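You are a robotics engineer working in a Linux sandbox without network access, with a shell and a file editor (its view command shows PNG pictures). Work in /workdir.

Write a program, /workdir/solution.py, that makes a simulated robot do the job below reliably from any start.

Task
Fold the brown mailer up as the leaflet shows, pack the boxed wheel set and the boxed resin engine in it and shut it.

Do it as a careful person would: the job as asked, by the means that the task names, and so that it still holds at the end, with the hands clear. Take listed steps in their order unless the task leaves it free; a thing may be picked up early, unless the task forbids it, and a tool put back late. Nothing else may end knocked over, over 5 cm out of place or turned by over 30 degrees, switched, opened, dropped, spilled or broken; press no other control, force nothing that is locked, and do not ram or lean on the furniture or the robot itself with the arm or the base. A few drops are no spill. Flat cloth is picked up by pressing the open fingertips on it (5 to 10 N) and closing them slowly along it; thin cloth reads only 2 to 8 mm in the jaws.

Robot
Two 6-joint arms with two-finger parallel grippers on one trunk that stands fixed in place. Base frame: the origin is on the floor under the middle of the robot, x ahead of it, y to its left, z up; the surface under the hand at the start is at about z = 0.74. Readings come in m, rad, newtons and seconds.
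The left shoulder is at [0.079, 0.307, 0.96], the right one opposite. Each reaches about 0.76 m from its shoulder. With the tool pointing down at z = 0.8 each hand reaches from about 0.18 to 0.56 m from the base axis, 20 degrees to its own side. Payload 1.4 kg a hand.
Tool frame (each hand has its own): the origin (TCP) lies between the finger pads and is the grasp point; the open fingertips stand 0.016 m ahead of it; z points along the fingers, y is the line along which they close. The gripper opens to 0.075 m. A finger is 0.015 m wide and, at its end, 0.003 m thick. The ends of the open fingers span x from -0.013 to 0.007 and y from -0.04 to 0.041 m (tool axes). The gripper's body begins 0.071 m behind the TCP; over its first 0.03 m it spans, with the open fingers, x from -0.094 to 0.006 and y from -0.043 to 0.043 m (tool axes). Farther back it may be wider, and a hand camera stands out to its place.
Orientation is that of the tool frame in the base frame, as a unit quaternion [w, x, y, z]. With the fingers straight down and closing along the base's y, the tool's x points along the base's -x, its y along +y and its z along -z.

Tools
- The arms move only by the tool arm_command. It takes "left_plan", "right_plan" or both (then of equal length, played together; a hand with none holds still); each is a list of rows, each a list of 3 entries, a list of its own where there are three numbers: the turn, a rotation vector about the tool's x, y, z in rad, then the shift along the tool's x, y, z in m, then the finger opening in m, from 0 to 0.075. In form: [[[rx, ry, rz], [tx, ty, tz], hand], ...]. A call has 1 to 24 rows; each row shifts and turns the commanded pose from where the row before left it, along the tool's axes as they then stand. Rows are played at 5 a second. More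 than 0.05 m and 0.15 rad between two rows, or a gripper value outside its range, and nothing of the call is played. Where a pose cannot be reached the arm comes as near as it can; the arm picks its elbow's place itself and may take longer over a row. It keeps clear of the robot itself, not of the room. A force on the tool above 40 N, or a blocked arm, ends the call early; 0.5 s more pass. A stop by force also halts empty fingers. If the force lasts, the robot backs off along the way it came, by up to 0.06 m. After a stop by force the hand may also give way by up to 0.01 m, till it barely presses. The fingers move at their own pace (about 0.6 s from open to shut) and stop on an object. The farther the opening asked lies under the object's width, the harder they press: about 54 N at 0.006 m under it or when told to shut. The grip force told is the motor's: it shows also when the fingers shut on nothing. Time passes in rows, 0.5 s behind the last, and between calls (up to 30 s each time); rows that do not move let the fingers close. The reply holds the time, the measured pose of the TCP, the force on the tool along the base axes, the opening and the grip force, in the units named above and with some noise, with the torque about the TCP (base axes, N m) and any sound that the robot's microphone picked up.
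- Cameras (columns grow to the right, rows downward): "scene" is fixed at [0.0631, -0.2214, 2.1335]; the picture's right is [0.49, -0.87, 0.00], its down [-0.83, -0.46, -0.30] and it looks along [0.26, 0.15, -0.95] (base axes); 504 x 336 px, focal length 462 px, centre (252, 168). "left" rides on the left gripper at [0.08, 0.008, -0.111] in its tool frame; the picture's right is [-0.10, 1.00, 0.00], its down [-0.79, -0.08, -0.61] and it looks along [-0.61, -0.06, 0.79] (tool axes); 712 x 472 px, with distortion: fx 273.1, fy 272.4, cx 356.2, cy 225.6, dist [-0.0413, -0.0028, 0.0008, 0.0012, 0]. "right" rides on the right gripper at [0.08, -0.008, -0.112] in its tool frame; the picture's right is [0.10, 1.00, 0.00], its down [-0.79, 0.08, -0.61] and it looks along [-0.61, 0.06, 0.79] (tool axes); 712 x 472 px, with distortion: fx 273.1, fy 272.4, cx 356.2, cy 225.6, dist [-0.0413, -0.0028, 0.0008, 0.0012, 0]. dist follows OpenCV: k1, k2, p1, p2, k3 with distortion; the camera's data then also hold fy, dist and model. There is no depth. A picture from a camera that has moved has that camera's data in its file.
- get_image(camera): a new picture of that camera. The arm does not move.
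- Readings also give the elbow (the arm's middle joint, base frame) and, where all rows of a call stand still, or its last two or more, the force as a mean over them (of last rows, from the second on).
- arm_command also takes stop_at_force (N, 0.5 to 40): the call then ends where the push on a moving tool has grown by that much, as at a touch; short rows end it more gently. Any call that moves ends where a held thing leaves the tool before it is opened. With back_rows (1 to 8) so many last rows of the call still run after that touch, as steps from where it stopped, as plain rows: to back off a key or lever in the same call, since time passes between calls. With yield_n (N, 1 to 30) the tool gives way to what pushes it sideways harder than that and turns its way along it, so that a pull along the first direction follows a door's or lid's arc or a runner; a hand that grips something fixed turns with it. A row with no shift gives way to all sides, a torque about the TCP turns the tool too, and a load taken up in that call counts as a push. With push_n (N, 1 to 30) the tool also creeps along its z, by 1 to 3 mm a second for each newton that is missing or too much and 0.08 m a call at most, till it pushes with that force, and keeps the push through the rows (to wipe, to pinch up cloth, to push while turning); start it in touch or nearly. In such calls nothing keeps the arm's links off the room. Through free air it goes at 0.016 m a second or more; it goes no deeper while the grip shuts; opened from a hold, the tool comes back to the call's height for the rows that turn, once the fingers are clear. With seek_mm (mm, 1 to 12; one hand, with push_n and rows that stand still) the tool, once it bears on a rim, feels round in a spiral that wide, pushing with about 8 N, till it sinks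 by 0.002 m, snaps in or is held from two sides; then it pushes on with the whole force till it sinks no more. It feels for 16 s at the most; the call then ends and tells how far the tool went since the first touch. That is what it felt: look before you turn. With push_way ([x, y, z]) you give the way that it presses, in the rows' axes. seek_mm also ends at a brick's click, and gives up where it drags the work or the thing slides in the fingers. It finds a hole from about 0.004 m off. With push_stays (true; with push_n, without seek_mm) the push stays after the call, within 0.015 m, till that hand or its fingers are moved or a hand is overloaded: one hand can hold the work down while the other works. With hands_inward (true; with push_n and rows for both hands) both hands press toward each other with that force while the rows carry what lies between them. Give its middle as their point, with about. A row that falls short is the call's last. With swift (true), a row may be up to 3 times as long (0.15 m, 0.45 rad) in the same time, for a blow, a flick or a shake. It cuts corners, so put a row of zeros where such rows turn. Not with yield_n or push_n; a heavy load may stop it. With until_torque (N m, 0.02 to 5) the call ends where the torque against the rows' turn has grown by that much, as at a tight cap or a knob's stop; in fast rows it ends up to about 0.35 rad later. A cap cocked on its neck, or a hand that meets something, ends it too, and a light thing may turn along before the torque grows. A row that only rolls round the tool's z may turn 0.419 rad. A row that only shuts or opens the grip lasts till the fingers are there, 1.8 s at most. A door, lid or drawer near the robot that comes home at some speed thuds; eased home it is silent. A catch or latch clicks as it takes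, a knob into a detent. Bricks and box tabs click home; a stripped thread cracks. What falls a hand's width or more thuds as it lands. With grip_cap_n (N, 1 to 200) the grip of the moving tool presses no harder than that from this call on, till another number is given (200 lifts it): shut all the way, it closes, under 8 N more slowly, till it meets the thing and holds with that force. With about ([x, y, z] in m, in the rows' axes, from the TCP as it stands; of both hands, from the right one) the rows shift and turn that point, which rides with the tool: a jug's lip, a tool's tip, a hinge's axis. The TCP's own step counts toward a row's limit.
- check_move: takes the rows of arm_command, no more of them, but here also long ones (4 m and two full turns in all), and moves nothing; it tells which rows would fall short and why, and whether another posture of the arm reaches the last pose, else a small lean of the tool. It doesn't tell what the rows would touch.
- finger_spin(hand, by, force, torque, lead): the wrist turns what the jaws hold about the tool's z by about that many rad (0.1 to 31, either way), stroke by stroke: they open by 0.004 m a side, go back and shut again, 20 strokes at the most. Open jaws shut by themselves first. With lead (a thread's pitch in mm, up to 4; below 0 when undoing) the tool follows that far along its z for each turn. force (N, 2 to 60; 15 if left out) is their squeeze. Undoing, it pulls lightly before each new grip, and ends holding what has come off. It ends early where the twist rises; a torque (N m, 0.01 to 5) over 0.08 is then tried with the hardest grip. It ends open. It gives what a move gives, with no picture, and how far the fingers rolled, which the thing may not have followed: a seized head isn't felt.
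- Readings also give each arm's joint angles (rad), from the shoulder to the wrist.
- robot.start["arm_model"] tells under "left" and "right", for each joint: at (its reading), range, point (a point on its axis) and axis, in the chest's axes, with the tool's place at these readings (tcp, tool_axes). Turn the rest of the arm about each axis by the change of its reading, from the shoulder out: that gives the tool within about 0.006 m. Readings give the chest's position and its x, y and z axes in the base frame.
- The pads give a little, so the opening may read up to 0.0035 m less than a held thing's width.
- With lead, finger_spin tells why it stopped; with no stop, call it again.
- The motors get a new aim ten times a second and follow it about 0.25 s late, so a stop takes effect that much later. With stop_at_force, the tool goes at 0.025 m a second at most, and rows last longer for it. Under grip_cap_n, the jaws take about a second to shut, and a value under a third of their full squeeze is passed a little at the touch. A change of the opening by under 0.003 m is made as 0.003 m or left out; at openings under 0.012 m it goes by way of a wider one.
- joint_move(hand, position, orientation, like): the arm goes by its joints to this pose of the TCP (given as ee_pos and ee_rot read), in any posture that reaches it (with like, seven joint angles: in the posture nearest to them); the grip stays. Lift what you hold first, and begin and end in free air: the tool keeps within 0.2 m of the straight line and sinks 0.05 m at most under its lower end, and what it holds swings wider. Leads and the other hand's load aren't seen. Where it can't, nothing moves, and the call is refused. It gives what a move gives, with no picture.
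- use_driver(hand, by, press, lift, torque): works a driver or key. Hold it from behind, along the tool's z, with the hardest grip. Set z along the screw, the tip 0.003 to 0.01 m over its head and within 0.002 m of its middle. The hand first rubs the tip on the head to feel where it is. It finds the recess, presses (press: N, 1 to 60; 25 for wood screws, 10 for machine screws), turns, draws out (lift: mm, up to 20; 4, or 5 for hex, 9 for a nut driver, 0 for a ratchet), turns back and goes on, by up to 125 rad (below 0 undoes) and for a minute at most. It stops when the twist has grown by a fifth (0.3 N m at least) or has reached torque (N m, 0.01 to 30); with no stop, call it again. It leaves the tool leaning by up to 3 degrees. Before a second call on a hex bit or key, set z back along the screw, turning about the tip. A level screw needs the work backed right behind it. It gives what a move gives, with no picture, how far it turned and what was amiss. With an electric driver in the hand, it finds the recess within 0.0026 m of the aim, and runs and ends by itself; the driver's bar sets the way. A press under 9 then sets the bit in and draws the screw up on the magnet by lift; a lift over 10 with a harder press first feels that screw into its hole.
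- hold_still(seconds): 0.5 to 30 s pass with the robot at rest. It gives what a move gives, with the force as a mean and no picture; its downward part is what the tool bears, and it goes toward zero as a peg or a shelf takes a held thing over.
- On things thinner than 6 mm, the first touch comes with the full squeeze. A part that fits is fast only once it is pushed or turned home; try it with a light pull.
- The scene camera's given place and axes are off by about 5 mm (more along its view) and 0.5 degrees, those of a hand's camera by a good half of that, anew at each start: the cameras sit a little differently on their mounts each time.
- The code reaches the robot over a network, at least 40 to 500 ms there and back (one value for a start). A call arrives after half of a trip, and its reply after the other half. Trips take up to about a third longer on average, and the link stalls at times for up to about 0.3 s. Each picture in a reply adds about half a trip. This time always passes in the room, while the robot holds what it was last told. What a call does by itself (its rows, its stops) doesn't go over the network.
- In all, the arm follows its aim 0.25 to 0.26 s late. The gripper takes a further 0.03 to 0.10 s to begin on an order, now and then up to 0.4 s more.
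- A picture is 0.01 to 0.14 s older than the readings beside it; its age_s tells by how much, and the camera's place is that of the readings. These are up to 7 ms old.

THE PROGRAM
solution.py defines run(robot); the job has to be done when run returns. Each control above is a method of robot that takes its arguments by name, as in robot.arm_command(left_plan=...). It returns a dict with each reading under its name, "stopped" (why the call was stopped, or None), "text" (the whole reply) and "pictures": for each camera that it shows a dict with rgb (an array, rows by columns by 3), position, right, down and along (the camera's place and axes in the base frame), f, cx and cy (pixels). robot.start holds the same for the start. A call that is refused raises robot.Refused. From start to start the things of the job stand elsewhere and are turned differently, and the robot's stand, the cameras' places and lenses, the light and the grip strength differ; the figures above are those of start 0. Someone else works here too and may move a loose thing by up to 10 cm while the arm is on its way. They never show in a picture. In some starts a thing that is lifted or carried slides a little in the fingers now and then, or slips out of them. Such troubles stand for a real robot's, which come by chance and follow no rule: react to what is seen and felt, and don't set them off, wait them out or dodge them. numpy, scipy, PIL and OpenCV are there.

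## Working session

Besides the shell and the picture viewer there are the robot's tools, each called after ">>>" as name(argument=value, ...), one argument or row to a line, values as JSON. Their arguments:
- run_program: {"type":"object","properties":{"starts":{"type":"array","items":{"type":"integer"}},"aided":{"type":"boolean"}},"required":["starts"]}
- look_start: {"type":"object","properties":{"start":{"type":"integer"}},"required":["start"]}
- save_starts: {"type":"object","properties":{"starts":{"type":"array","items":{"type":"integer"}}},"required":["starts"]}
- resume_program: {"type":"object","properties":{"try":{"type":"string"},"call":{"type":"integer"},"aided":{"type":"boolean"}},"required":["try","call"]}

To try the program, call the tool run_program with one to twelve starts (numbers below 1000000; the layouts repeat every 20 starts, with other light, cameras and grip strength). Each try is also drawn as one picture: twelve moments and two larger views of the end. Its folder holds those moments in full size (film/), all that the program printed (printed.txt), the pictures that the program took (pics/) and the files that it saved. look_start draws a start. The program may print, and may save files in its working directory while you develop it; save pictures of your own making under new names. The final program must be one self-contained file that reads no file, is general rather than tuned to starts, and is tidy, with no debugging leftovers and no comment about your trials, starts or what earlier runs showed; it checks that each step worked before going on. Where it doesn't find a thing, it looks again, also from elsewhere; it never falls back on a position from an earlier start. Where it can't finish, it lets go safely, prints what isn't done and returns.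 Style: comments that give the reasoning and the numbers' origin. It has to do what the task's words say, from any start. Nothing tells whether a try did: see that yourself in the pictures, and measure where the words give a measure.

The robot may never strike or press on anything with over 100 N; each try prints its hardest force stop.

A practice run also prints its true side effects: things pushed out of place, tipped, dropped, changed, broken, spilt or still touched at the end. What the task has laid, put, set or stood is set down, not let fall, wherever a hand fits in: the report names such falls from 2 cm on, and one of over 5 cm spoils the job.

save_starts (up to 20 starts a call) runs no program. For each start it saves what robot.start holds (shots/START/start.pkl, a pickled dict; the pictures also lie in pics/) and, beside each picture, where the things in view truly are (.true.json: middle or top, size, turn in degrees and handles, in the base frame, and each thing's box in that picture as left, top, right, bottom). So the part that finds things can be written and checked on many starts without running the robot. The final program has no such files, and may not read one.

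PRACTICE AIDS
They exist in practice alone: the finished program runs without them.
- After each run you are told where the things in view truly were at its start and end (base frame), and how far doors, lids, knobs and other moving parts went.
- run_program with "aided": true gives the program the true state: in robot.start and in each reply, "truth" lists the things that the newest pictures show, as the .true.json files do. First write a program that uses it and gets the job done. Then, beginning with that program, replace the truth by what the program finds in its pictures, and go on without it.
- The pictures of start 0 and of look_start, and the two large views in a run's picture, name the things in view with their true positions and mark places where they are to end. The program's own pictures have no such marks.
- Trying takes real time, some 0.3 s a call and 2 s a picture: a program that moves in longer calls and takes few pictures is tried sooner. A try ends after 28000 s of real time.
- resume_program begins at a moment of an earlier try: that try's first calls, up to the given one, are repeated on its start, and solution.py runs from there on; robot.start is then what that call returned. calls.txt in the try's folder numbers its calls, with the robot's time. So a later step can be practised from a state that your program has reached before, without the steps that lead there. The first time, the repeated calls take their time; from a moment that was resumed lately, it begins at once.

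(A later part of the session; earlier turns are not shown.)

```bash
cd /workdir; ls -la . src dev runs; cat src/a_geom.py
```

```text
.:
total 108
drwxr-xr-x  9 agent agent  4096 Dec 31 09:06 .
drwxr-xr-x 22 root  root   4096 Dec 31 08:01 ..
drwxr-xr-x  2 agent agent  4096 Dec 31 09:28 dev
drwxr-xr-x  2 agent agent  4096 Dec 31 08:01 pics
drwxr-xr-x 14 agent agent  4096 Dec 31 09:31 runs
drwxr-xr-x 22 agent agent  4096 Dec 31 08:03 shots
-rw-r--r--  1 agent agent 73715 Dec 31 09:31 solution.py
drwxr-xr-x  2 agent agent  4096 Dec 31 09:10 src
drwxr-xr-x  3 agent agent  4096 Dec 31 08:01 start0
drwxr-xr-x  2 agent agent  4096 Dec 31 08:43 v

dev:
total 1916
drwxr-xr-x 2 agent agent    4096 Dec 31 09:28 .
drwxr-xr-x 9 agent agent    4096 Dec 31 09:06 ..
-rw-r--r-- 1 agent agent     816 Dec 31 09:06 dbg.py
-rw-r--r-- 1 agent agent     975 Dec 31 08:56 e1.py
-rw-r--r-- 1 agent agent    1543 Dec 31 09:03 e2.py
-rw-r--r-- 1 agent agent 1887212 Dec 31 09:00 fit1.pkl
-rw-r--r-- 1 agent agent    1049 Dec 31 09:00 fit1.py
-rw-r--r-- 1 agent agent    2417 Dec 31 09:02 fit2.py
-rw-r--r-- 1 agent agent    4491 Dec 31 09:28 harness.py
-rw-r--r-- 1 agent agent    1914 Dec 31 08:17 kin.py
-rw-r--r-- 1 agent agent    3779 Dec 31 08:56 lib0.py
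-rw-r--r-- 1 agent agent      68 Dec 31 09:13 log.sh
-rw-r--r-- 1 agent agent     497 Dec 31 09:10 mk.py
-rw-r--r-- 1 agent agent    3957 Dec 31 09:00 model0.py
-rw-r--r-- 1 agent agent     938 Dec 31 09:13 show.py
-rw-r--r-- 1 agent agent    1467 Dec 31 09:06 t_cal.py
-rw-r--r-- 1 agent agent    1019 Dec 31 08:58 vis0.py
-rw-r--r-- 1 agent agent    1162 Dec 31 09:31 x1.py

runs:
total 56
drwxr-xr-x 14 agent agent 4096 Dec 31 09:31 .
drwxr-xr-x  9 agent agent 4096 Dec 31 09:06 ..
drwxr-xr-x  4 agent agent 4096 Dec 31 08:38 002_start0
drwxr-xr-x  4 agent agent 4096 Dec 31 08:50 003_start16
drwxr-xr-x  4 agent agent 4096 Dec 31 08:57 004_start16
drwxr-xr-x  4 agent agent 4096 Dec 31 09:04 005_start12
drwxr-xr-x  4 agent agent 4096 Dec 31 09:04 005_start15
drwxr-xr-x  4 agent agent 4096 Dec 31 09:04 005_start3
drwxr-xr-x  4 agent agent 4096 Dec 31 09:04 005_start5
drwxr-xr-x  4 agent agent 4096 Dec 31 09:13 006_start12
drwxr-xr-x  4 agent agent 4096 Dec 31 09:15 007_start12
drwxr-xr-x  4 agent agent 4096 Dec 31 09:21 008_start12
drwxr-xr-x  4 agent agent 4096 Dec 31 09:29 009_start12
drwxr-xr-x  4 agent agent 4096 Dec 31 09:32 010_start12

src:
total 44
drwxr-xr-x 2 agent agent  4096 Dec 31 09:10 .
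drwxr-xr-x 9 agent agent  4096 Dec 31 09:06 ..
-rw-r--r-- 1 agent agent 10014 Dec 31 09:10 a_geom.py
-rw-r--r-- 1 agent agent 13014 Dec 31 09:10 b_vision.py
-rw-r--r-- 1 agent agent  4056 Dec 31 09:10 c_rig.py
-rw-r--r-- 1 agent agent  2323 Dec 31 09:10 d_job.py
import itertools

import cv2
import numpy as np
from scipy.ndimage import gaussian_filter1d
from scipy.spatial.transform import Rotation

HANDS = ("left", "right")
SIDE = {"left": 1, "right": -1}
OTHER = {"left": "right", "right": "left"}
TABLE = 0.74                      # table top; the calibration refers each arm to it
DOWN = np.diag([-1.0, 1.0, -1.0])  # fingers straight down, closing along y
OPEN = 0.075
MM = 0.001
CAMERA = np.array([0.08, 0.0, -0.111])   # a hand camera's place in its tool frame


# --------------------------------------------------------------------------- geometry

def turn(vector):
    """Rotation matrix of a rotation vector."""
    return cv2.Rodrigues(np.asarray(vector, float))[0]


def rot(axis, degrees):
    return turn(np.eye(3)["xyz".index(axis)] * np.radians(degrees))


def rotvec(matrix):
    return Rotation.from_matrix(matrix).as_rotvec()


def unit(v):
    return v / (np.linalg.norm(v, axis=-1, keepdims=True) + 1e-12)


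def dot(a, b):
    return (a * b).sum(-1)


def read_pose(reply, hand):
    w, x, y, z = reply[hand + "_ee_rot"]
    return np.array(reply[hand + "_ee_pos"]), Rotation.from_quat([x, y, z, w]).as_matrix()


class Arm:
    """Kinematics of one arm, and a linear model of how its true pose differs from the read one."""

    JOINTS = [0, 1, 3, 4, 5, 6]   # the third of the seven readings is a dummy
    # Spread of the error terms: six joint zeros, sag of four joints, shift and tilt of the arm's foot.
    SPREAD = np.r_[np.radians([0.7, 1.0, 1.0, 3.5, 3.0, 3.0]), np.radians([0.5, 0.4, 0.6, 0.6]),
                   0.013, 0.011, 0.008, np.radians([0.8, 1.2])]

    def __init__(self, model, chest):
        j = self.JOINTS
        self.q0 = np.array(model["at"])[j]
        self.limits = np.array(model["range"])[j]
        self.points = np.array(model["point"])[j] + chest
        self.axes = unit(np.array(model["axis"])[j])
        self.tcp = np.array(model["tcp"]) + chest
        self.tool = turn(rotvec(np.array(model["tool_axes"]).T))

    def forward(self, q):
        """TCP, tool axes, and a point and the direction of each joint's axis."""
        R, t, points, axes = np.eye(3), np.zeros(3), [], []
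        for point, axis, angle in zip(self.points, self.axes, q - self.q0):
            points.append(R @ point + t)
            axes.append(R @ axis)
            R = R @ turn(axis * angle)
            t = points[-1] - R @ point
        return R @ self.tcp + t, R @ self.tool, np.array(points), np.array(axes)

    def inverse(self, p, R, q):
        """Joint angles for a pose, starting from q, and by how much (m) they miss it."""
        for _ in range(30):
            p1, R1, points, axes = self.forward(q)
            miss = np.r_[p - p1, 0.2 * rotvec(R @ R1.T)]
            if np.linalg.norm(miss) < 1e-4:
                break
            J = np.vstack([np.cross(axes, p1 - points).T, 0.2 * axes.T])
            step = np.linalg.solve(J.T @ J + 1e-4 * np.eye(6), J.T @ miss)
            q = q + step * min(1.0, 0.4 / (np.abs(step).max() + 1e-12))
            q = np.clip(q, self.limits[:, 0] + 0.03, self.limits[:, 1] - 0.03)
        return q, np.linalg.norm(miss)

    def jacobian(self, q, at):
        """Shift of the point `at` and turn of the tool for each joint's turn."""
        _, _, points, axes = self.forward(q)
        return np.vstack([np.cross(axes, at - points).T, axes.T])

    def error_basis(self, q, at):
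        """Shift of the point `at` and turn of the tool for each error term."""
        _, R, points, axes = self.forward(q)
        J = self.jacobian(q, at)
        # A joint sags with the lever of the hand's weight, here as a share of the longest lever.
        lever = dot(axes, np.cross(points[5] - points, [0, 0, -1.0]))[1:5] / [0.45, 0.3, 0.11, 0.04]
        tilt = np.vstack([np.cross(np.eye(3)[:2], at - points[0]).T, np.eye(3)[:, :2]])
        return np.hstack([J, J[:, 1:5] * lever, np.eye(6)[:, :3], tilt])


# --------------------------------------------------------------------------- the mailer

# Mailer frame: origin on the table under the middle of the bottom, x toward the lid, y to the left.
# Sizes in mm, as measured on the flat blank.
CARD = 2.8
HALF_X, HALF_Y, WALL = 56.5, 93.3, 63.0


def _panels():
    """name: (parent, point on the crease, its axis, outline); a fold counts positive inward."""
    def both(points):
        return points + [(x, -y) for x, y in points[::-1]]

    panels = {
        "bottom": (None, (0, 0), (0, 0), both([(-56.5, 93.3), (56.5, 93.3)])),
        "front": ("bottom", (-56.5, 0), (0, 1), both([(-119.4, 90), (-56.5, 90)])),
        "back": ("bottom", (56.5, 0), (0, -1), both([(56.5, 90), (119.4, 90)])),
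        "lid": ("back", (119.4, 0), (0, -1), both([(119.4, 83), (229.2, 83)])),
        "flap": ("lid", (229.2, 0), (0, -1), both([(229.2, 82), (262, 82), (273, 79), (281, 71), (284, 60)])),
    }
    ear = [(58.5, 90), (58.5, 140), (62, 143.5), (100.5, 143.5), (114, 120), (117, 90)]
    wing = [(120.5, 83), (123, 99), (131, 112), (144, 124), (166, 139), (200, 139.5), (220, 83)]
    for hand, s in SIDE.items():
        for name, parent, y0, outline in (
                ("front ear", "front", 90, [(-x, y) for x, y in ear]),
                ("back ear", "back", 90, ear),
                ("outer", "bottom", 93.3, [(-56.5, 93.3), (-56.5, 156.3), (56.5, 156.3), (56.5, 93.3)]),
                ("top", hand + " outer", 156.3, [(-54, 156.3), (-53.5, 163.1), (53.5, 163.1), (54, 156.3)]),
                ("inner", hand + " top", 163.1, [(-53.5, 163.1), (-50.5, 225), (50.5, 225), (53.5, 163.1)]),
                ("wing", "lid", 83, wing)):
            panels[f"{hand} {name}"] = (parent, (0, s * y0), (s, 0), [(x, s * y) for x, y in outline])
    return panels


PANELS = _panels()
NAMES = list(PANELS)


def _sides(name):
    """(start, end, outward normal) of each side of a panel's outline, in m."""
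    corners = np.array([(x, y, 0) for x, y in PANELS[name][3]]) * MM
    for a, b in zip(corners, np.roll(corners, -1, 0)):
        normal = unit(np.cross(b - a, [0, 0, 1]))
        yield a, b, normal * np.sign(normal @ (a - corners.mean(0)))


def _marks():
    """Points every 4 mm along cut edges and creases: panel, place, outward normal, is-crease."""
    def on_crease(point, name):
        _, (x, y), axis, outline = PANELS[name]
        k = 1 if axis[0] else 0
        ends = [c[1 - k] for c in outline if c[k] == (x, y)[k]]
        return abs(point[k] / MM - (x, y)[k]) < 0.1 and min(ends) - 8 < point[1 - k] / MM < max(ends) + 8

    rows = []
    for i, name in enumerate(NAMES):
        children = [n for n in NAMES if PANELS[n][0] == name]
        for a, b, normal in _sides(name):
            count = int(np.linalg.norm(b - a) / 0.004)
            for share in (np.arange(count if count > 1 else 0) + 0.5) / max(count, 1):
                point = a + (b - a) * share
                if not any(on_crease(point, child) for child in children):
                    rows.append((i, point, normal, i > 0 and on_crease(point, name)))
    return [np.array(column) for column in zip(*rows)]


MARK_PANEL, MARK_AT, MARK_NORMAL, MARK_CREASE = _marks()
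BOUNDS = [np.array([np.r_[n, -n @ a] for a, _, n in _sides(name)]) for name in NAMES]


def _carried(name, by):
    return name is not None and (name == by or _carried(PANELS[name][0], by))


CARRIES = np.array([[_carried(name, by) for name in NAMES] for by in NAMES])


class Mailer:
    """state: x, y, yaw, then the fold angle (rad) of each panel but the bottom."""

    def __init__(self, x, y, yaw):
        self.state = np.r_[x, y, yaw, np.zeros(len(NAMES) - 1)]

    @staticmethod
    def index(name):
        return 2 + NAMES.index(name)

    def __getitem__(self, name):
        return float(np.degrees(self.state[self.index(name)]))

    def __setitem__(self, name, degrees):
        self.state[self.index(name)] = np.radians(degrees)

    def moved(self, change):
        other = Mailer(0, 0, 0)
        other.state = self.state + change
        return other

    @property
    def axes(self):
        return turn([0, 0, self.state[2]])

    @property
    def origin(self):
        return np.array([self.state[0], self.state[1], TABLE])

    def frames(self):
        """For each panel the turn and shift that take its flat mid-plane to the base frame."""
        Rs, ts = [self.axes], [self.origin + [0, 0, CARD / 2 * MM]]
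        for name in NAMES[1:]:
            parent, point, axis, _ = PANELS[name]
            k, point = NAMES.index(parent), np.array([*point, 0]) * MM
            Rs.append(Rs[k] @ turn(np.array([*axis, 0]) * self.state[self.index(name)]))
            ts.append(ts[k] + Rs[k] @ point - Rs[-1] @ point)
        return np.array(Rs), np.array(ts)

    def marks(self, eye):
        """The marks that no panel hides from `eye`: index, place, outward normal, face normal."""
        Rs, ts = self.frames()
        R = Rs[MARK_PANEL]
        at = np.einsum("nij,nj->ni", R, MARK_AT) + ts[MARK_PANEL]
        seen = np.ones(len(at), bool)
        for Rk, tk, bounds in zip(Rs, ts, BOUNDS):
            a, e = (at - tk) @ Rk, (eye - tk) @ Rk
            behind = a[:, 2] * np.sign(e[2]) < -0.001
            hit = a + (e - a) * (a[:, 2] / (a[:, 2] - e[2] + 1e-12))[:, None]
            seen &= ~(behind & (hit @ bounds[:, :3].T + bounds[:, 3] < 0.002).all(1))
        k = np.flatnonzero(seen)
        return k, at[k], np.einsum("nij,nj->ni", R[k], MARK_NORMAL[k]), R[k, :, 2]

    def motion(self, k, at):
        """How the marks k move with each entry of the state: (marks, state, 3)."""
        Rs, ts = self.frames()
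        out = np.zeros((len(k), len(self.state), 3))
        out[:, 0, 0] = out[:, 1, 1] = 1
        out[:, 2] = np.cross([0, 0, 1], at - self.origin)
        for i, name in enumerate(NAMES[1:], 1):
            _, point, axis, _ = PANELS[name]
            pivot = Rs[i] @ [*point, 0] * MM + ts[i]
            out[:, 2 + i] = np.cross(Rs[i] @ [*axis, 0], at - pivot) * CARRIES[i, MARK_PANEL[k]][:, None]
        return out
```

```bash
cd /workdir; cat src/b_vision.py src/c_rig.py
```

```text
# --------------------------------------------------------------------------- pictures

class View:
    """A picture with its camera; `q` and `tool` are the readings of the arm that carries it."""

    def __init__(self, name, picture, q=None, tool=None):
        self.name, self.q, self.tool = name, q, tool
        self.rgb = np.asarray(picture["rgb"])
        self.focal = np.array([picture["f"], picture.get("fy", picture["f"])])
        self.centre = np.array([picture["cx"], picture["cy"]]) - 0.5
        self.dist = np.asarray(picture.get("dist", np.zeros(5)), float)
        axes = np.array([picture["right"], picture["down"], picture["along"]]).T
        self.told = np.array(picture["position"], float), turn(rotvec(axes))
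        self.eye, self.axes = self.told
        colour = self.rgb.astype(np.float32)
        self.log = np.log((colour[..., 0] + colour[..., 1]) / 2 + 8)
        # Card and wood are warm in colour. The robot's grey parts and the leaflet are not.
        soft = cv2.GaussianBlur(colour, (0, 0), 1.0)
        foreign = ((soft[..., 0] < 60) | (soft[..., 0] - soft[..., 2] < 26)).astype(np.uint8)
        foreign = cv2.morphologyEx(foreign, cv2.MORPH_OPEN, np.ones((5, 5), np.uint8))
        self.usable = 1 - cv2.dilate(foreign, np.ones((7, 7), np.uint8))

    def correct(self, twist):
        """Put the camera at its told pose, shifted and turned by twist."""
        self.eye, self.axes = self.told[0] + twist[:3], turn(twist[3:]) @ self.told[1]

    def project(self, points):
        """Pixels of points; those out of the lens's field go far off the picture."""
        c = (points - self.eye) @ self.axes
        xy = c[..., :2] / np.maximum(c[..., 2:], 1e-3)
        x, y, r2 = xy[..., 0], xy[..., 1], dot(xy, xy)
        k1, k2, p1, p2, k3 = self.dist
        gain = 1 + r2 * (k1 + r2 * (k2 + r2 * k3))
        bent = np.stack([x * gain + 2 * p1 * x * y + p2 * (r2 + 2 * x * x),
                         y * gain + p1 * (r2 + 2 * y * y) + 2 * p2 * x * y], -1)
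        return np.where(((r2 < 4) & (c[..., 2] > 0.01))[..., None], bent * self.focal + self.centre, -1000.0)

    @staticmethod
    def sample(image, pixels, how=cv2.INTER_LINEAR):
        grid = pixels.astype(np.float32).reshape(pixels.shape[0], -1, 2)
        return cv2.remap(image, grid, None, how).reshape(pixels.shape[:-1] + image.shape[2:])

    def evidence(self, mailer, reach):
        """How much the picture looks like an edge at up to `reach` pixels across each visible mark."""
        k, at, normal, face = mailer.marks(self.eye)
        sight = unit(self.eye - at)
        crease = MARK_CREASE[k]
        cut_shows = (dot(sight, normal) > 0.12) & ~crease
        at = at + face * (np.sign(dot(sight, face)) * ~cut_shows * CARD / 2 * MM)[:, None]
        pixel = self.project(at)
        along = unit(self.project(at + np.cross(face, normal) * MM) - pixel)
        across = along[:, ::-1] * [-1, 1]
        across *= np.sign(dot(self.project(at + normal * MM) - pixel, across))[:, None]
        offsets = np.arange(-reach - 6, reach + 6.1, 0.5)
        line = pixel[:, None] + offsets[:, None] * across[:, None]
        profile = np.mean([self.sample(self.log, line + i * along[:, None]) for i in (-1.5, -0.5, 0.5, 1.5)], 0)
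        usable = self.sample(self.usable, line, cv2.INTER_NEAREST)
        usable = cv2.erode(usable, np.ones((1, 9), np.uint8))
        # Flat on the table, a far edge is a step to the brighter wood, a near edge a thin dark
        # line (the cut face) and a crease a wide, faint one.
        step = gaussian_filter1d(profile, 1.6, order=1) * 6
        thin = gaussian_filter1d(profile, 2.2, order=2) * 14
        wide = gaussian_filter1d(profile, 4.0, order=2) * 60
        strength = np.where(crease[:, None], wide, np.where(cut_shows[:, None], thin, step))
        strength = np.tanh(np.maximum(strength, 0) / 0.15) * usable
        return k, at, pixel, across, offsets[12:-12], strength[:, 12:-12], usable[:, len(offsets) // 2] > 0

    def slopes(self, mailer, k, at, pixel, across):
        """Pixels that each mark moves across its edge with the camera's twist and the mailer's state."""
        g = np.stack([dot(self.project(at + e * 1e-4) - pixel, across) for e in np.eye(3)], 1) / 1e-4
        g[np.abs(g).max(1) > 1e5] = 0
        return np.hstack([-g, -np.cross(at - self.eye, g), dot(mailer.motion(k, at), g[:, None])])


def fit(view, mailer, mean, cov, start=None, widths=(8, 5, 3, 2, 1.4, 1.2)):
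    """Fit [camera twist, change of the mailer's state], with a Gaussian prior, to the picture's edges.

    Returns the values, the picture's information on them and, for each mark, how well it found
    an edge (nan where it is hidden)."""
    z = (mean if start is None else start).copy()
    for width in widths:
        view.correct(z[:6])
        shape = mailer.moved(z[6:])
        k, at, pixel, across, offsets, strength, usable = view.evidence(shape, int(2.5 * width) + 1)
        J = view.slopes(shape, k, at, pixel, across)
        before, after = np.roll(strength, 1, 1), np.roll(strength, -1, 1)
        peaks = ((strength >= before) & (strength > after)) * strength ** 2
        places = offsets + np.clip((before - after) / 4 / np.minimum(before + after - 2 * strength, -1e-9), -0.25, 0.25)
        z0 = z
        for _ in range(5):
            pull = peaks * np.exp(-0.5 * ((places - (J @ (z - z0))[:, None]) / width) ** 2)
            total = pull.sum(1)
            found = total / (total + 0.1)
            # Neighbouring marks err alike, so about ten of them count as one measurement.
            weighted = J.T * found / (10 * width ** 2)
            info = weighted @ J
            target = weighted @ ((pull * places).sum(1) / (total + 1e-9) + J @ (z0 - mean))
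            z = mean + cov @ np.linalg.solve(info @ cov + np.eye(len(z)), target)
    view.correct(z[:6])
    support = np.full(len(MARK_PANEL), np.nan)
    support[k[usable]] = found[usable]
    return z, info, support


def search_blank(view):
    """The likeliest (x, y, yaw) of the flat blank, by matching edge directions on the table's plane."""
    cell = 0.003
    xs, ys = np.arange(-0.1, 0.9, cell), np.arange(-0.65, 0.65, cell)
    plane = np.stack(np.broadcast_arrays(xs[:, None], ys, TABLE + CARD * MM), -1)
    pixels = view.project(plane)
    flat = cv2.GaussianBlur(view.sample(cv2.GaussianBlur(view.log, (0, 0), 0.7), pixels), (0, 0), 0.8)
    usable = cv2.erode(view.sample(view.usable, pixels, cv2.INTER_NEAREST), np.ones((7, 7), np.uint8))
    gx, gy = np.gradient(flat)
    slope = gx + 1j * gy
    # Doubling the angle makes both signs of an edge alike; the wide mean takes out the wood's grain.
    field = slope ** 2 / (np.abs(slope) ** 2 + 0.015 ** 2) * usable
    field = np.dstack([field.real, field.imag]).astype(np.float32)
    field = (cv2.GaussianBlur(field, (0, 0), 1.2) - cv2.GaussianBlur(field, (0, 0), 6)) * usable[..., None]
    spectrum = np.fft.fft2(field[..., 0] + 1j * field[..., 1], (360, 450))
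    best = (-np.inf,)
    for yaw in np.radians(np.arange(-60, 61, 2.5)):
        R = turn([0, 0, yaw])
        cells = np.round(MARK_AT @ R.T / cell).astype(int)
        pattern = np.zeros(spectrum.shape, complex)
        pattern[cells[:, 0], cells[:, 1]] = (MARK_NORMAL @ R.T @ [1, 1j, 0]) ** 2
        match = np.fft.ifft2(spectrum * np.conj(np.fft.fft2(pattern))).real[:len(xs), :len(ys)]
        i, j = np.unravel_index(match.argmax(), match.shape)
        best = max(best, (match[i, j], xs[i], ys[j], yaw))
    return best


def find_fingertip(view, expected):
    """The pixel of a dark fingertip before a bright ground near `expected`, or None."""
    u, v = np.round(expected).astype(int) - 24
    zoom = 4
    patch = cv2.resize(view.rgb[v:v + 48, u:u + 48, 0].astype(np.float32), None, fx=zoom, fy=zoom)
    dark, ground = np.percentile(patch, 3), np.median(patch[:20 * zoom])
    _, labels, stats, _ = cv2.connectedComponentsWithStats((patch < (dark + ground) / 2).astype(np.uint8))
    if ground < 2 * dark or len(stats) < 2:
        return None
    rows, columns = np.nonzero(labels == 1 + stats[1:, cv2.CC_STAT_AREA].argmax())
    top = rows < rows.min() + 3 * zoom
    # The top three rows of a clean tip are four to seven pixels wide.
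    if rows.min() == 0 or not 9 < top.sum() / zoom ** 2 < 24 or (rows < rows.min() + 10 * zoom).sum() > 130 * zoom ** 2:
        return None
    return np.array([u, v - 1.7]) + (np.array([columns[top].mean(), rows[top].mean()]) + 0.5) / zoom - 0.5


class Calibration:
    """A Kalman filter over the arms' errors, the cameras' mounts and the flat blank's place."""

    ARM = {"left": slice(0, 15), "right": slice(15, 30)}
    MOUNT = {"left": slice(30, 36), "right": slice(36, 42), "scene": slice(42, 48)}
    PLACE = slice(48, 51)
    PLAY = np.radians([0.2, 0.15, 0.15, 0.25, 0.25, 0.35])   # backlash, anew in each picture
    FINGERTIPS = np.array([[0.005, -0.0398, 0.0165], [0.005, 0.0398, 0.0165]])

    def __init__(self, arms):
        self.arms = arms
        mount = np.r_[[0.003] * 3, [0.005] * 3]
        self.x = np.zeros(51)
        self.cov = np.diag(np.r_[Arm.SPREAD, Arm.SPREAD, mount, mount, 2.5 * mount, 0.03, 0.03, 0.08] ** 2)

    def basis(self, view):
        """The camera's twist for each entry of the state, and the covariance of the rest of it."""
        A, play = np.zeros((6, 51)), np.zeros((6, 6))
        if view.name == "scene":
            A[:, self.MOUNT["scene"]] = np.eye(6)
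        else:
            arm = self.arms[view.name]
            A[:, self.ARM[view.name]] = arm.error_basis(view.q, view.told[0])
            A[:, self.MOUNT[view.name]] = np.kron(np.eye(2), view.tool[1])
            play = arm.jacobian(view.q, view.told[0]) * self.PLAY
        return A, play @ play.T

    def error(self, hand, q):
        """Shift and turn from the read pose of a hand to its true one."""
        p, R, _, _ = self.arms[hand].forward(q)
        lever = R @ CAMERA       # the model was fitted at the camera
        twist = self.arms[hand].error_basis(q, p + lever) @ self.x[self.ARM[hand]]
        return twist[:3] + lever - turn(twist[3:]) @ lever, turn(twist[3:])

    def learn_mount(self, view):
        """Where the open fingertips show in the picture tells how the camera sits on the hand."""
        p, R = view.tool
        tips = p + self.FINGERTIPS @ R.T

        def pixels(mount):
            view.correct(np.kron(np.eye(2), R) @ mount)
            return view.project(tips).ravel()

        expected = pixels(np.zeros(6))
        seen = [find_fingertip(view, e) for e in expected.reshape(2, 2)]
        if any(s is None for s in seen):
            return False
        H = np.zeros((4, 51))
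        H[:, self.MOUNT[view.name]] = np.array([pixels(e * 1e-3) - expected for e in np.eye(6)]).T / 1e-3
        surprise = np.ravel(seen) - expected - H @ self.x
        S = H @ self.cov @ H.T + 0.4 ** 2 * np.eye(4)
        if surprise @ np.linalg.solve(S, surprise) > 25:
            return False
        gain = self.cov @ H.T @ np.linalg.inv(S)
        self.x, self.cov = self.x + gain @ surprise, self.cov - gain @ S @ gain.T
        return True

    def match(self, view, blank):
        """Fit the flat blank from several first guesses. Returns the marks' support and the new x, cov."""
        camera, play = self.basis(view)
        A = np.zeros((6 + len(blank.state), 51))
        A[:6], A[6:9, self.PLACE] = camera, np.eye(3)
        mean, cov = A @ self.x, A @ self.cov @ A.T
        cov[:6, :6] += play
        results = [fit(view, blank, mean, cov, start) for start in first_guesses(view, blank, mean, cov)]
        z, info, support = max(results, key=lambda result: np.nansum(result[2]))
        A, cov, info = A[:9], cov[:9, :9], info[:9, :9]
        gain = self.cov @ A.T @ np.linalg.inv(cov)
        shrink = cov - np.linalg.inv(np.linalg.inv(cov) + info)
        return support, self.x + gain @ (z - mean)[:9], self.cov - gain @ shrink @ gain.T


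def first_guesses(view, mailer, mean, cov, count=3):
    """The prior's mean, and those of many draws from the prior that put the most marks on edges."""
    view.correct(mean[:6])
    shape = mailer.moved(mean[6:])
    reach = 60
    k, at, pixel, across, _, strength, _ = view.evidence(shape, reach)
    J = view.slopes(shape, k, at, pixel, across)
    values, vectors = np.linalg.eigh(cov)
    root = vectors * np.sqrt(np.maximum(values, 0))
    random = np.random.default_rng(0)
    draws = random.standard_normal((3000, len(mean)))
    for blur, jitter in ((4, 0.3), (3, 0.15), (2, 0.08), (1.5, 0)):
        soft = gaussian_filter1d(strength, 2 * blur) - gaussian_filter1d(strength, 8 * blur)
        soft[:, [0, -1]] = 0
        cells = np.clip(2 * (draws @ (J @ root).T + reach) + 0.5, 0, 4 * reach).astype(int)
        draws = draws[np.argsort(-soft[np.arange(len(k)), cells].sum(1))[:40]]
        if jitter:
            draws = np.repeat(draws, 50, 0) + jitter * random.standard_normal((2000, len(mean)))
    return [mean] + [mean + root @ d for d in draws[:count * 8:8]]


# --------------------------------------------------------------------------- moving

class Trouble(Exception):
    """A step did not work."""


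class Rig:
    """The two arms, moved by true poses (TCP, tool axes, opening) in the base frame."""

    def __init__(self, robot):
        self.robot, self.reading = robot, robot.start
        chest = np.array(robot.start["chest position"])
        self.arms = {h: Arm(robot.start["arm_model"][h], chest) for h in HANDS}
        self.calibration = Calibration(self.arms)
        self.command = {h: read_pose(robot.start, h) for h in HANDS}
        self.aim = {h: (*self.command[h], OPEN) for h in HANDS}
        self.heard = []

    def joints(self, hand):
        return np.array(self.reading[hand + "_joint angles"])[Arm.JOINTS]

    def pose(self, hand):
        p, R = read_pose(self.reading, hand)
        shift, twist = self.calibration.error(hand, self.joints(hand))
        return p + shift, twist @ R, self.reading[hand + "_grip_width"]

    def force(self, hand):
        return np.array(self.reading[hand + "_contact_force"])

    def look(self, camera):
        picture = self.robot.get_image(camera=camera)["pictures"][camera]
        if camera == "scene":
            return View(camera, picture)
        return View(camera, picture, self.joints(camera), read_pose(self.reading, camera))

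    def plan(self, paths, step):
        """Commanded poses, row by row, that lead each hand through its poses; None if out of reach."""
        poses = {h: [] for h in paths}
        q, last = {h: self.joints(h) for h in paths}, dict(self.aim)
        for goals in zip(*paths.values()):
            goals = dict(zip(paths, goals))
            count = 1 + int(max(max(np.linalg.norm(p - last[h][0]) / step, abs(g - last[h][2]) / (2 * step),
                                    np.linalg.norm(rotvec(last[h][1].T @ R)) / min(0.13, 10 * step))
                                for h, (p, R, g) in goals.items()))
            for h, (p1, R1, g1) in goals.items():
                p0, R0, g0 = last[h]
                for share in np.arange(1, count + 1) / count:
                    p, R = p0 + share * (p1 - p0), R0 @ turn(share * rotvec(R0.T @ R1))
                    for _ in range(2):
                        shift, twist = self.calibration.error(h, q[h])
                        q[h], miss = self.arms[h].inverse(p - shift, twist.T @ R, q[h])
                    if miss > 0.001:
                        return None
                    poses[h].append((p - shift, twist.T @ R, g0 + share * (g1 - g0)))
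            last.update(goals)
        return poses

    def move(self, step=0.03, rest=0, **paths):
        """Lead the named hands through a pose or a list of poses, by at most `step` m a row."""
        paths = {h: path if isinstance(path, list) else [path] for h, path in paths.items()}
        longest = max(map(len, paths.values()))
        paths = {h: path + path[-1:] * (longest - len(path)) for h, path in paths.items()}
        poses = self.plan(paths, step)
        if poses is None:
            raise Trouble("a pose is out of reach")
        poses = {h: rows + rows[-1:] * rest for h, rows in poses.items()}
        for first in range(0, len(next(iter(poses.values()))), 24):
            plans = {h + "_plan": [self.row(h, *pose) for pose in poses[h][first:first + 24]] for h in poses}
            self.reading = self.robot.arm_command(**plans)
            if self.reading["stopped"] or any("out of reach" in key for key in self.reading):
                for h in paths:
                    self.command[h] = read_pose(self.reading, h)
                    self.aim[h] = (*self.pose(h)[:2], self.aim[h][2])
                raise Trouble(f"a move ended early: {self.reading['stopped'] or 'out of reach'}")
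        self.aim.update({h: path[-1] for h, path in paths.items()})

    def row(self, hand, p, R, opening):
        p0, R0 = self.command[hand]
        self.command[hand] = p, R
        return [rotvec(R0.T @ R).tolist(), (R0.T @ (p - p0)).tolist(), float(np.clip(opening, 0, OPEN))]
```

```bash
cd /workdir; cat src/d_job.py dev/harness.py dev/x1.py dev/mk.py dev/show.py dev/dbg.py dev/log.sh
```

```text
class Job:
    def __init__(self, robot):
        self.rig = Rig(robot)
        self.mailer = None

    def at(self, hand, point, azimuth, tilt=0, roll=0, opening=0, finger=0):
        """Pose with the fingertips at `point` (mm, mailer frame), written for the left hand and mirrored for the right."""
        s = SIDE[hand]
        R = self.mailer.axes @ rot("z", s * azimuth) @ rot("y", -tilt) @ rot("z", s * roll) @ DOWN
        tip = np.array([4, s * finger * opening / 2, 16]) * MM
        return self.mailer.origin + self.mailer.axes @ (np.array(point) * [1, s, 1] * MM) - R @ tip, R, opening * MM

    def park(self, hand, opening=0):
        return np.array([0.3, SIDE[hand] * 0.42, 0.94]), rot("z", -SIDE[hand] * 30) @ rot("y", -10) @ DOWN, opening

    def calibrate(self):
        rig, cal = self.rig, self.rig.calibration
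        rig.move(**{h: (np.array([0.3, SIDE[h] * 0.2, 0.95]), rot("z", -SIDE[h] * 60) @ DOWN, OPEN) for h in HANDS})
        views = [rig.look(h) for h in HANDS]
        mounted = {v.name: cal.learn_mount(v) for v in views}
        rig.move(**{h: self.park(h) for h in HANDS})
        views.append(rig.look("scene"))
        found = sorted(((search_blank(v), v) for v in views), key=lambda f: -f[0][0])
        blank = Mailer(*found[0][0][1:])
        def learn(view):
            support, cal.x, cal.cov = cal.match(view, blank)
            self.mailer = blank.moved(np.r_[cal.x[cal.PLACE], np.zeros(16)])
            LOG(view.name, int(np.nansum(support)), np.isfinite(support).sum(), self.mailer.state[:3] * [1000, 1000, 57.3])
        for _, view in found:
            learn(view)
        for h in HANDS:
            for point, azimuth, tilt, roll in (((40, 140, 90), -90, 35, 0), ((30, 40, 150), -50, 15, 0), ((30, 0, 90), -30, 30, 50),
                                               ((60, 0, 70), -50, 5, 0), ((0, 0, 80), -60, 30, -70), ((20, 100, 60), -70, 5, -30)):
                try:
                    rig.move(**{h: self.at(h, point, azimuth, tilt, roll, 0 if mounted[h] else 75)})
                except Trouble:
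                    LOG('skip', h, point)
                    continue
                view = rig.look(h)
                mounted[h] = mounted[h] or cal.learn_mount(view)
                learn(view)
            rig.move(**{h: self.park(h)})
        LOG(mounted)
# ---- development harness
import pickle, base64, time, traceback
np.set_printoptions(precision=1,suppress=True,linewidth=220)
SHORT={'front wall':'F','back wall':'B','lid':'L','tuck flap':'T'}
LONG={'front wall':'front','back wall':'back','lid':'lid','tuck flap':'flap'}
for _h in HANDS:
    for _a,_b,_c in(('front ear','fe','front ear'),('back ear','be','back ear'),('outer wall','o','outer'),('wall top','t','top'),('inner wall','i','inner'),('lid wing','w','wing')):
        SHORT[_h+' '+_a]=_h[0]+_b; LONG[_h+' '+_a]=_h+' '+_c
class Spy:
    def __init__(s,robot,n=0):
        s._r=robot; s.start=robot.start; s.Refused=robot.Refused; s.n=n; s.log=[]; s.truth=robot.start.get('truth'); s.rig=None; s.job=None; s.verbose=False; s.prev={}
    def true_mailer(s):
        return s.prev
    def changes(s):
        out=[]
        for t in s.truth or []:
            n=t['name']
            if n=='brown mailer': k,v='M',(round(t['centre'][0]*1000),round(t['centre'][1]*1000),round(t['centre'][2]*1000-741),round(t['yaw']+90),t['tilt'])
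            elif n.startswith('boxed'): k,v=n[6:11],(round(t['centre'][0]*1000),round(t['centre'][1]*1000),round(t['centre'][2]*1000-749),round(t['yaw']),t['tilt'])
            elif 'now' in t and n[13:] in SHORT: k,v=SHORT[n[13:]],round(t['now'])
            else: continue
            if s.prev.get(k,0)!=v: out.append(f'{k}={v}'.replace(' ',''))
            s.prev[k]=v
        return ' '.join(out)
    def __getattr__(s,name):
        def call(**kw):
            r=getattr(s._r,name)(**kw); s.n+=1; s.truth=r.get('truth')
            ex={k:v for k,v in r.items() if not k.startswith(('left_','right_','chest','text','time','truth','pictures','taken','stops so','stopped in')) and 'joints allow' not in k and v}
            ch=s.changes(); msg=''
            e=dict(n=s.n,name=name,r={k:v for k,v in r.items() if k!='pictures'},true=dict(s.prev))
            if name=='get_image':
                e.update(cam=kw['camera'],pic=r['pictures'][kw['camera']],reading={k:v for k,v in s.rig.reading.items() if k!='pictures'},x=s.rig.calibration.x.copy()); msg='pic '+kw['camera']
                if getattr(s.job,'mailer',None) is not None: e['state']=s.job.mailer.state.copy()
            elif 'left_ee_pos' in r and s.rig:
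                s.rig.reading=r; m=getattr(s.job,'mailer',None)
                for h in HANDS:
                    if h+'_plan' in kw and m is not None:
                        p,R,g=s.rig.pose(h); tip=m.axes.T@(p+R@[0.004,0,0.016]-m.origin)*1000
                        msg+=' %s tip%s err%s F%s g%.0f'%(h[0],np.round(tip,1).tolist(),np.round(m.axes.T@(read_pose(r,h)[0]-s.rig.command[h][0])*1000,1).tolist(),np.round(m.axes.T@s.rig.force(h)).astype(int).tolist(),g*1000)
                msg=msg.replace(', ',',')
                e['poses']={h:s.rig.pose(h) for h in HANDS}
            s.log.append(e)
            if s.verbose or ex: LOG(s.n,msg,ch,ex or '')
            return r
        return call
_lines=[]
def LOG(*a): _lines.append(' '.join(str(x) for x in a))
def ckpt(job,name):
    spy=job.rig.robot; job.rig.robot=None
    def st(o):
        if isinstance(o,(Rig,Calibration,Arm,Mailer)): return ('__obj__',type(o).__name__,st(o.__dict__))
        if isinstance(o,dict): return {k:st(v) for k,v in o.items() if k!='pictures'}
        return o
    pickle.dump((spy.n,spy.prev,st(job.__dict__)),open(f'ck_{name}.pkl','wb')); job.rig.robot=spy
    LOG('CKPT',name,spy.n)
def restore(o):
    if isinstance(o,tuple) and len(o)==3 and isinstance(o[0],str) and o[0]=='__obj__':
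        x=object.__new__(globals()[o[1]]); x.__dict__.update(restore(o[2])); return x
    if isinstance(o,dict): return {k:restore(v) for k,v in o.items()}
    return o
def run(robot):
    if STATE:
        n,prev,d=pickle.loads(base64.b64decode(STATE)); spy=Spy(robot,n); spy.prev=prev
        job=object.__new__(Job); job.__dict__.update(restore(d)); job.rig.robot=spy
    else:
        spy=Spy(robot); job=Job(spy)
    spy.rig=job.rig; spy.job=job
    try: experiment(job,spy)
    except Exception: LOG(traceback.format_exc()[-700:]); print('EXC')
    pickle.dump(spy.log,open('log.pkl','wb')); open('log.txt','w').write('\n'.join(_lines)+'\n')
def thing(spy,name):
    t=[t for t in spy.truth if t['name']==name]; return t[0] if t else None
def sync(job,spy):
    m=np.array(spy.prev['M'],float); m=np.array([m[0]/1000,m[1]/1000,np.radians(m[3])])
    if not hasattr(job,'off'): job.off=job.mailer.state[:3]-m
    job.mailer.state[:3]=m+job.off
def experiment(job,spy):
    rig=job.rig; at=job.at; sync(job,spy)
    rig.look('scene'); spy.verbose=True
    rig.move(left=at('left',(30,60,16),-70,30)); rig.move(left=at('left',(30,60,-14),-70,30),step=0.005)
    P=lambda x,z,g=50,t=25:at('right',(x,35,z),0,t,-90,g,-1)
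    A=lambda a,r,g=50,t=25:P(-56.5-r*np.cos(np.radians(a)),1.4+r*np.sin(np.radians(a)),g,t)
    rig.move(right=[P(-100,90),P(-130,50),P(-130,14)]); rig.move(right=P(-130,-4),step=0.005,rest=2)
    rig.move(right=P(-104,-4),step=0.004,rest=2)
    for a in(10,20,30,45,60): rig.move(right=A(a,48),step=0.003)
    rig.look('right'); rig.look('left'); rig.look('scene')
    rig.move(right=[A(30,50),P(-130,10)],step=0.008)
    rig.move(right=P(-130,10,0),rest=10)
    ckpt(job,'f60')
    for a in(75,90,105,120,140,160,175):
        rig.move(right=[A(b,50,0,15) for b in np.arange(15,a-10,15)]+[A(a-5,50,0,15)],step=0.012,rest=2)
        if a==90: rig.look('right'); rig.look('left'); rig.look('scene')
        rig.move(right=[A(b,50,0,15) for b in np.arange(15,a-10,15)][::-1],step=0.012,rest=2)
    rig.robot.hold_still(seconds=20)
    rig.look('right'); rig.look('left'); rig.look('scene')
import sys,glob,base64,pickle
src=''.join(open(f).read() for f in sorted(glob.glob('/workdir/src/*.py')))
st=''
if len(sys.argv)>2:
    f=sorted(glob.glob(f'/workdir/runs/{sys.argv[2]}*/ck_{sys.argv[3]}.pkl'))[-1]; b=open(f,'rb').read(); st=base64.b64encode(b).decode(); print(f,pickle.loads(b)[0])
out=src+'\n'+open('/workdir/dev/harness.py').read()+f'\nSTATE={st!r}\n'+open('/workdir/dev/'+sys.argv[1]+'.py').read()
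compile(out,'solution.py','exec'); open('/workdir/solution.py','w').write(out)
import sys,glob,os
from PIL import Image,ImageDraw
a=sys.argv[1:]
d=sorted(glob.glob('/workdir/runs/*'),key=os.path.getmtime)[-1]
if a and a[0].startswith('r='): d=sorted(glob.glob(f'/workdir/runs/{a.pop(0)[2:]}*'))[-1]
cols=3; w=500
if a and a[0].startswith('c='): cols=int(a.pop(0)[2:]); w=min(1000,1500//cols)
fs=[f for f in sorted(glob.glob(d+'/pics/*.png')) if not os.path.basename(f).startswith('000')]
if a and a[0] in('scene','left','right'): k=a.pop(0); fs=[f for f in fs if k in os.path.basename(f)]
if a: fs=eval('fs['+a[0]+']') if ':' in a[0] else [fs[int(i)] for i in a[0].split(',')]
h=w*2//3; W=Image.new('RGB',(w*cols,h*((len(fs)+cols-1)//cols)))
for i,f in enumerate(fs):
    im=Image.open(f); im=im if 'scene' in f else im.rotate(180); im=im.resize((w,h),Image.LANCZOS); ImageDraw.Draw(im).text((3,3),os.path.basename(f),fill=(255,0,0)); W.paste(im,((i%cols)*w,(i//cols)*h))
W.save('/workdir/v/a.png'); print(d,len(fs))
def draw(view,mailer,support=None,zoom=1):
    im=cv2.resize(view.rgb,None,fx=zoom,fy=zoom,interpolation=cv2.INTER_CUBIC)
    k,at,pixel,*_=view.evidence(mailer,1)
    for i,p in zip(k,pixel):
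        s=1 if support is None else support[i]
        col=(0,0,255) if np.isnan(s) else (0,255,0) if s>0.5 else (255,0,0)
        cv2.circle(im,(int((p[0]+.5)*zoom),int((p[1]+.5)*zoom)),1,col,-1)
    return im if view.name=='scene' else im[::-1,::-1].copy()
def sheet(ims,path,cols=3,size=(600,400)):
    ims=[cv2.resize(i,size,interpolation=cv2.INTER_AREA) for i in ims]
    while len(ims)%cols: ims.append(np.zeros_like(ims[0]))
    cv2.imwrite(path,np.vstack([np.hstack(ims[i:i+cols]) for i in range(0,len(ims),cols)])[...,::-1])
import pickle,time,sys,glob
np.set_printoptions(precision=2,suppress=True,linewidth=200)
cd /workdir; date +%T; d=$(ls -dt runs/* | head -1); cat $d/log.txt
```

View /workdir/start0/pics/000_scene.png

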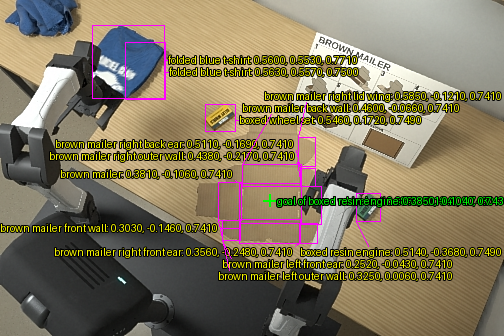

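```bash
cd /workdir; ls v runs/009_start12 runs/009_start12/film shots/16 shots/16/pics; cat shots/16/pics/000_scene.true.json | head -c 5000
```

```text
runs/009_start12:
calls.txt
film
film.png
log.pkl
log.txt
pics
printed.txt
solution.py

runs/009_start12/film:
00_48s.png
01_48s.png
02_48s.png
03_52s.png
04_52s.png
05_52s.png
06_52s.png
07_52s.png
08_52s.png
09_56s.png
10_56s.png
11_56s.png

shots/16:
pics
start.pkl

shots/16/pics:
000_left.json
000_left.png
000_left.true.json
000_right.json
000_right.png
000_right.true.json
000_scene.json
000_scene.png
000_scene.true.json

v:
a.png
sc0.png
sc12.png
sc18.png
sc6.png
{"time_s": 0.0, "things": [{"name": "brown mailer", "centre": [0.39, -0.045, 0.741], "size": [0.186, 0.113, 0.003], "yaw": -90.0, "tilt": 0, "foot_top_z": [0.74, 0.743], "box": [241, 165, 327, 247]}, {"name": "boxed wheel set", "centre": [0.571, 0.189, 0.749], "size": [0.085, 0.048, 0.019], "yaw": -130.0, "tilt": 0, "foot_top_z": [0.74, 0.759], "box": [248, 78, 272, 113]}, {"name": "brown mailer inside", "top": [0.394, -0.045, 0.743], "size": [0.142, 0.086], "yaw": -90.0}, {"name": "boxed resin engine", "centre": [0.573, -0.282, 0.749], "size": [0.075, 0.045, 0.018], "yaw": -49.0, "tilt": 0, "foot_top_z": [0.74, 0.758], "box": [387, 201, 421, 220]}, {"name": "brown mailer right inner wall", "centre": [0.39, -0.239, 0.741], "handles": [[0.39, -0.263, 0.741]], "moves": "turns", "axis": [-1.0, 0.0, 0.0], "pivot": [0.39, -0.208, 0.741], "now": 0.0, "shut_open": [90.0, 0.0], "box": [321, 232, 367, 281]}, {"name": "brown mailer right wall top", "centre": [0.39, -0.205, 0.741], "moves": "turns", "axis": [-1.0, 0.0, 0.0], "pivot": [0.39, -0.202, 0.741], "now": 0.0, "shut_open": [90.0, 0.0], "box": [319, 230, 348, 265]}, {"name": "brown mailer right front ear", "centre":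 [0.303, -0.16, 0.741], "handles": [[0.307, -0.18, 0.741]], "moves": "turns", "axis": [-1.0, 0.0, 0.0], "pivot": [0.301, -0.135, 0.741], "now": -0.0, "shut_open": [90.0, 0.0], "box": [282, 247, 312, 274]}, {"name": "brown mailer left inner wall", "centre": [0.389, 0.149, 0.741], "handles": [[0.389, 0.172, 0.741]], "moves": "turns", "axis": [1.0, 0.0, 0.0], "pivot": [0.389, 0.118, 0.741], "now": 0.0, "shut_open": [90.0, 0.0], "box": [204, 135, 248, 180]}, {"name": "folded blue t-shirt", "centre": [0.56, 0.653, 0.771], "size": [0.215, 0.244, 0.021], "yaw": -89.0, "tilt": 0, "foot_top_z": [0.759, 0.783], "box": [75, 0, 167, 39]}, {"name": "brown mailer right outer wall", "centre": [0.39, -0.17, 0.741], "moves": "turns", "axis": [-1.0, 0.0, 0.0], "pivot": [0.39, -0.139, 0.741], "now": -0.0, "shut_open": [90.0, 0.0], "box": [298, 213, 347, 264]}, {"name": "folded blue t-shirt", "centre": [0.563, 0.657, 0.75], "size": [0.215, 0.244, 0.021], "yaw": -91.0, "tilt": 0, "foot_top_z": [0.738, 0.762], "box": [112, 0, 170, 40]}, {"name": "brown mailer left wall top", "centre": [0.389, 0.115, 0.741], "moves": "turns", "axis": [1.0, 0.0, 0.0], "pivot": [0.389, 0.111, 0.741], "now": 0.0, "shut_open": [90.0, 0.0], "box": [221, 149, 250, 181]}]}
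```

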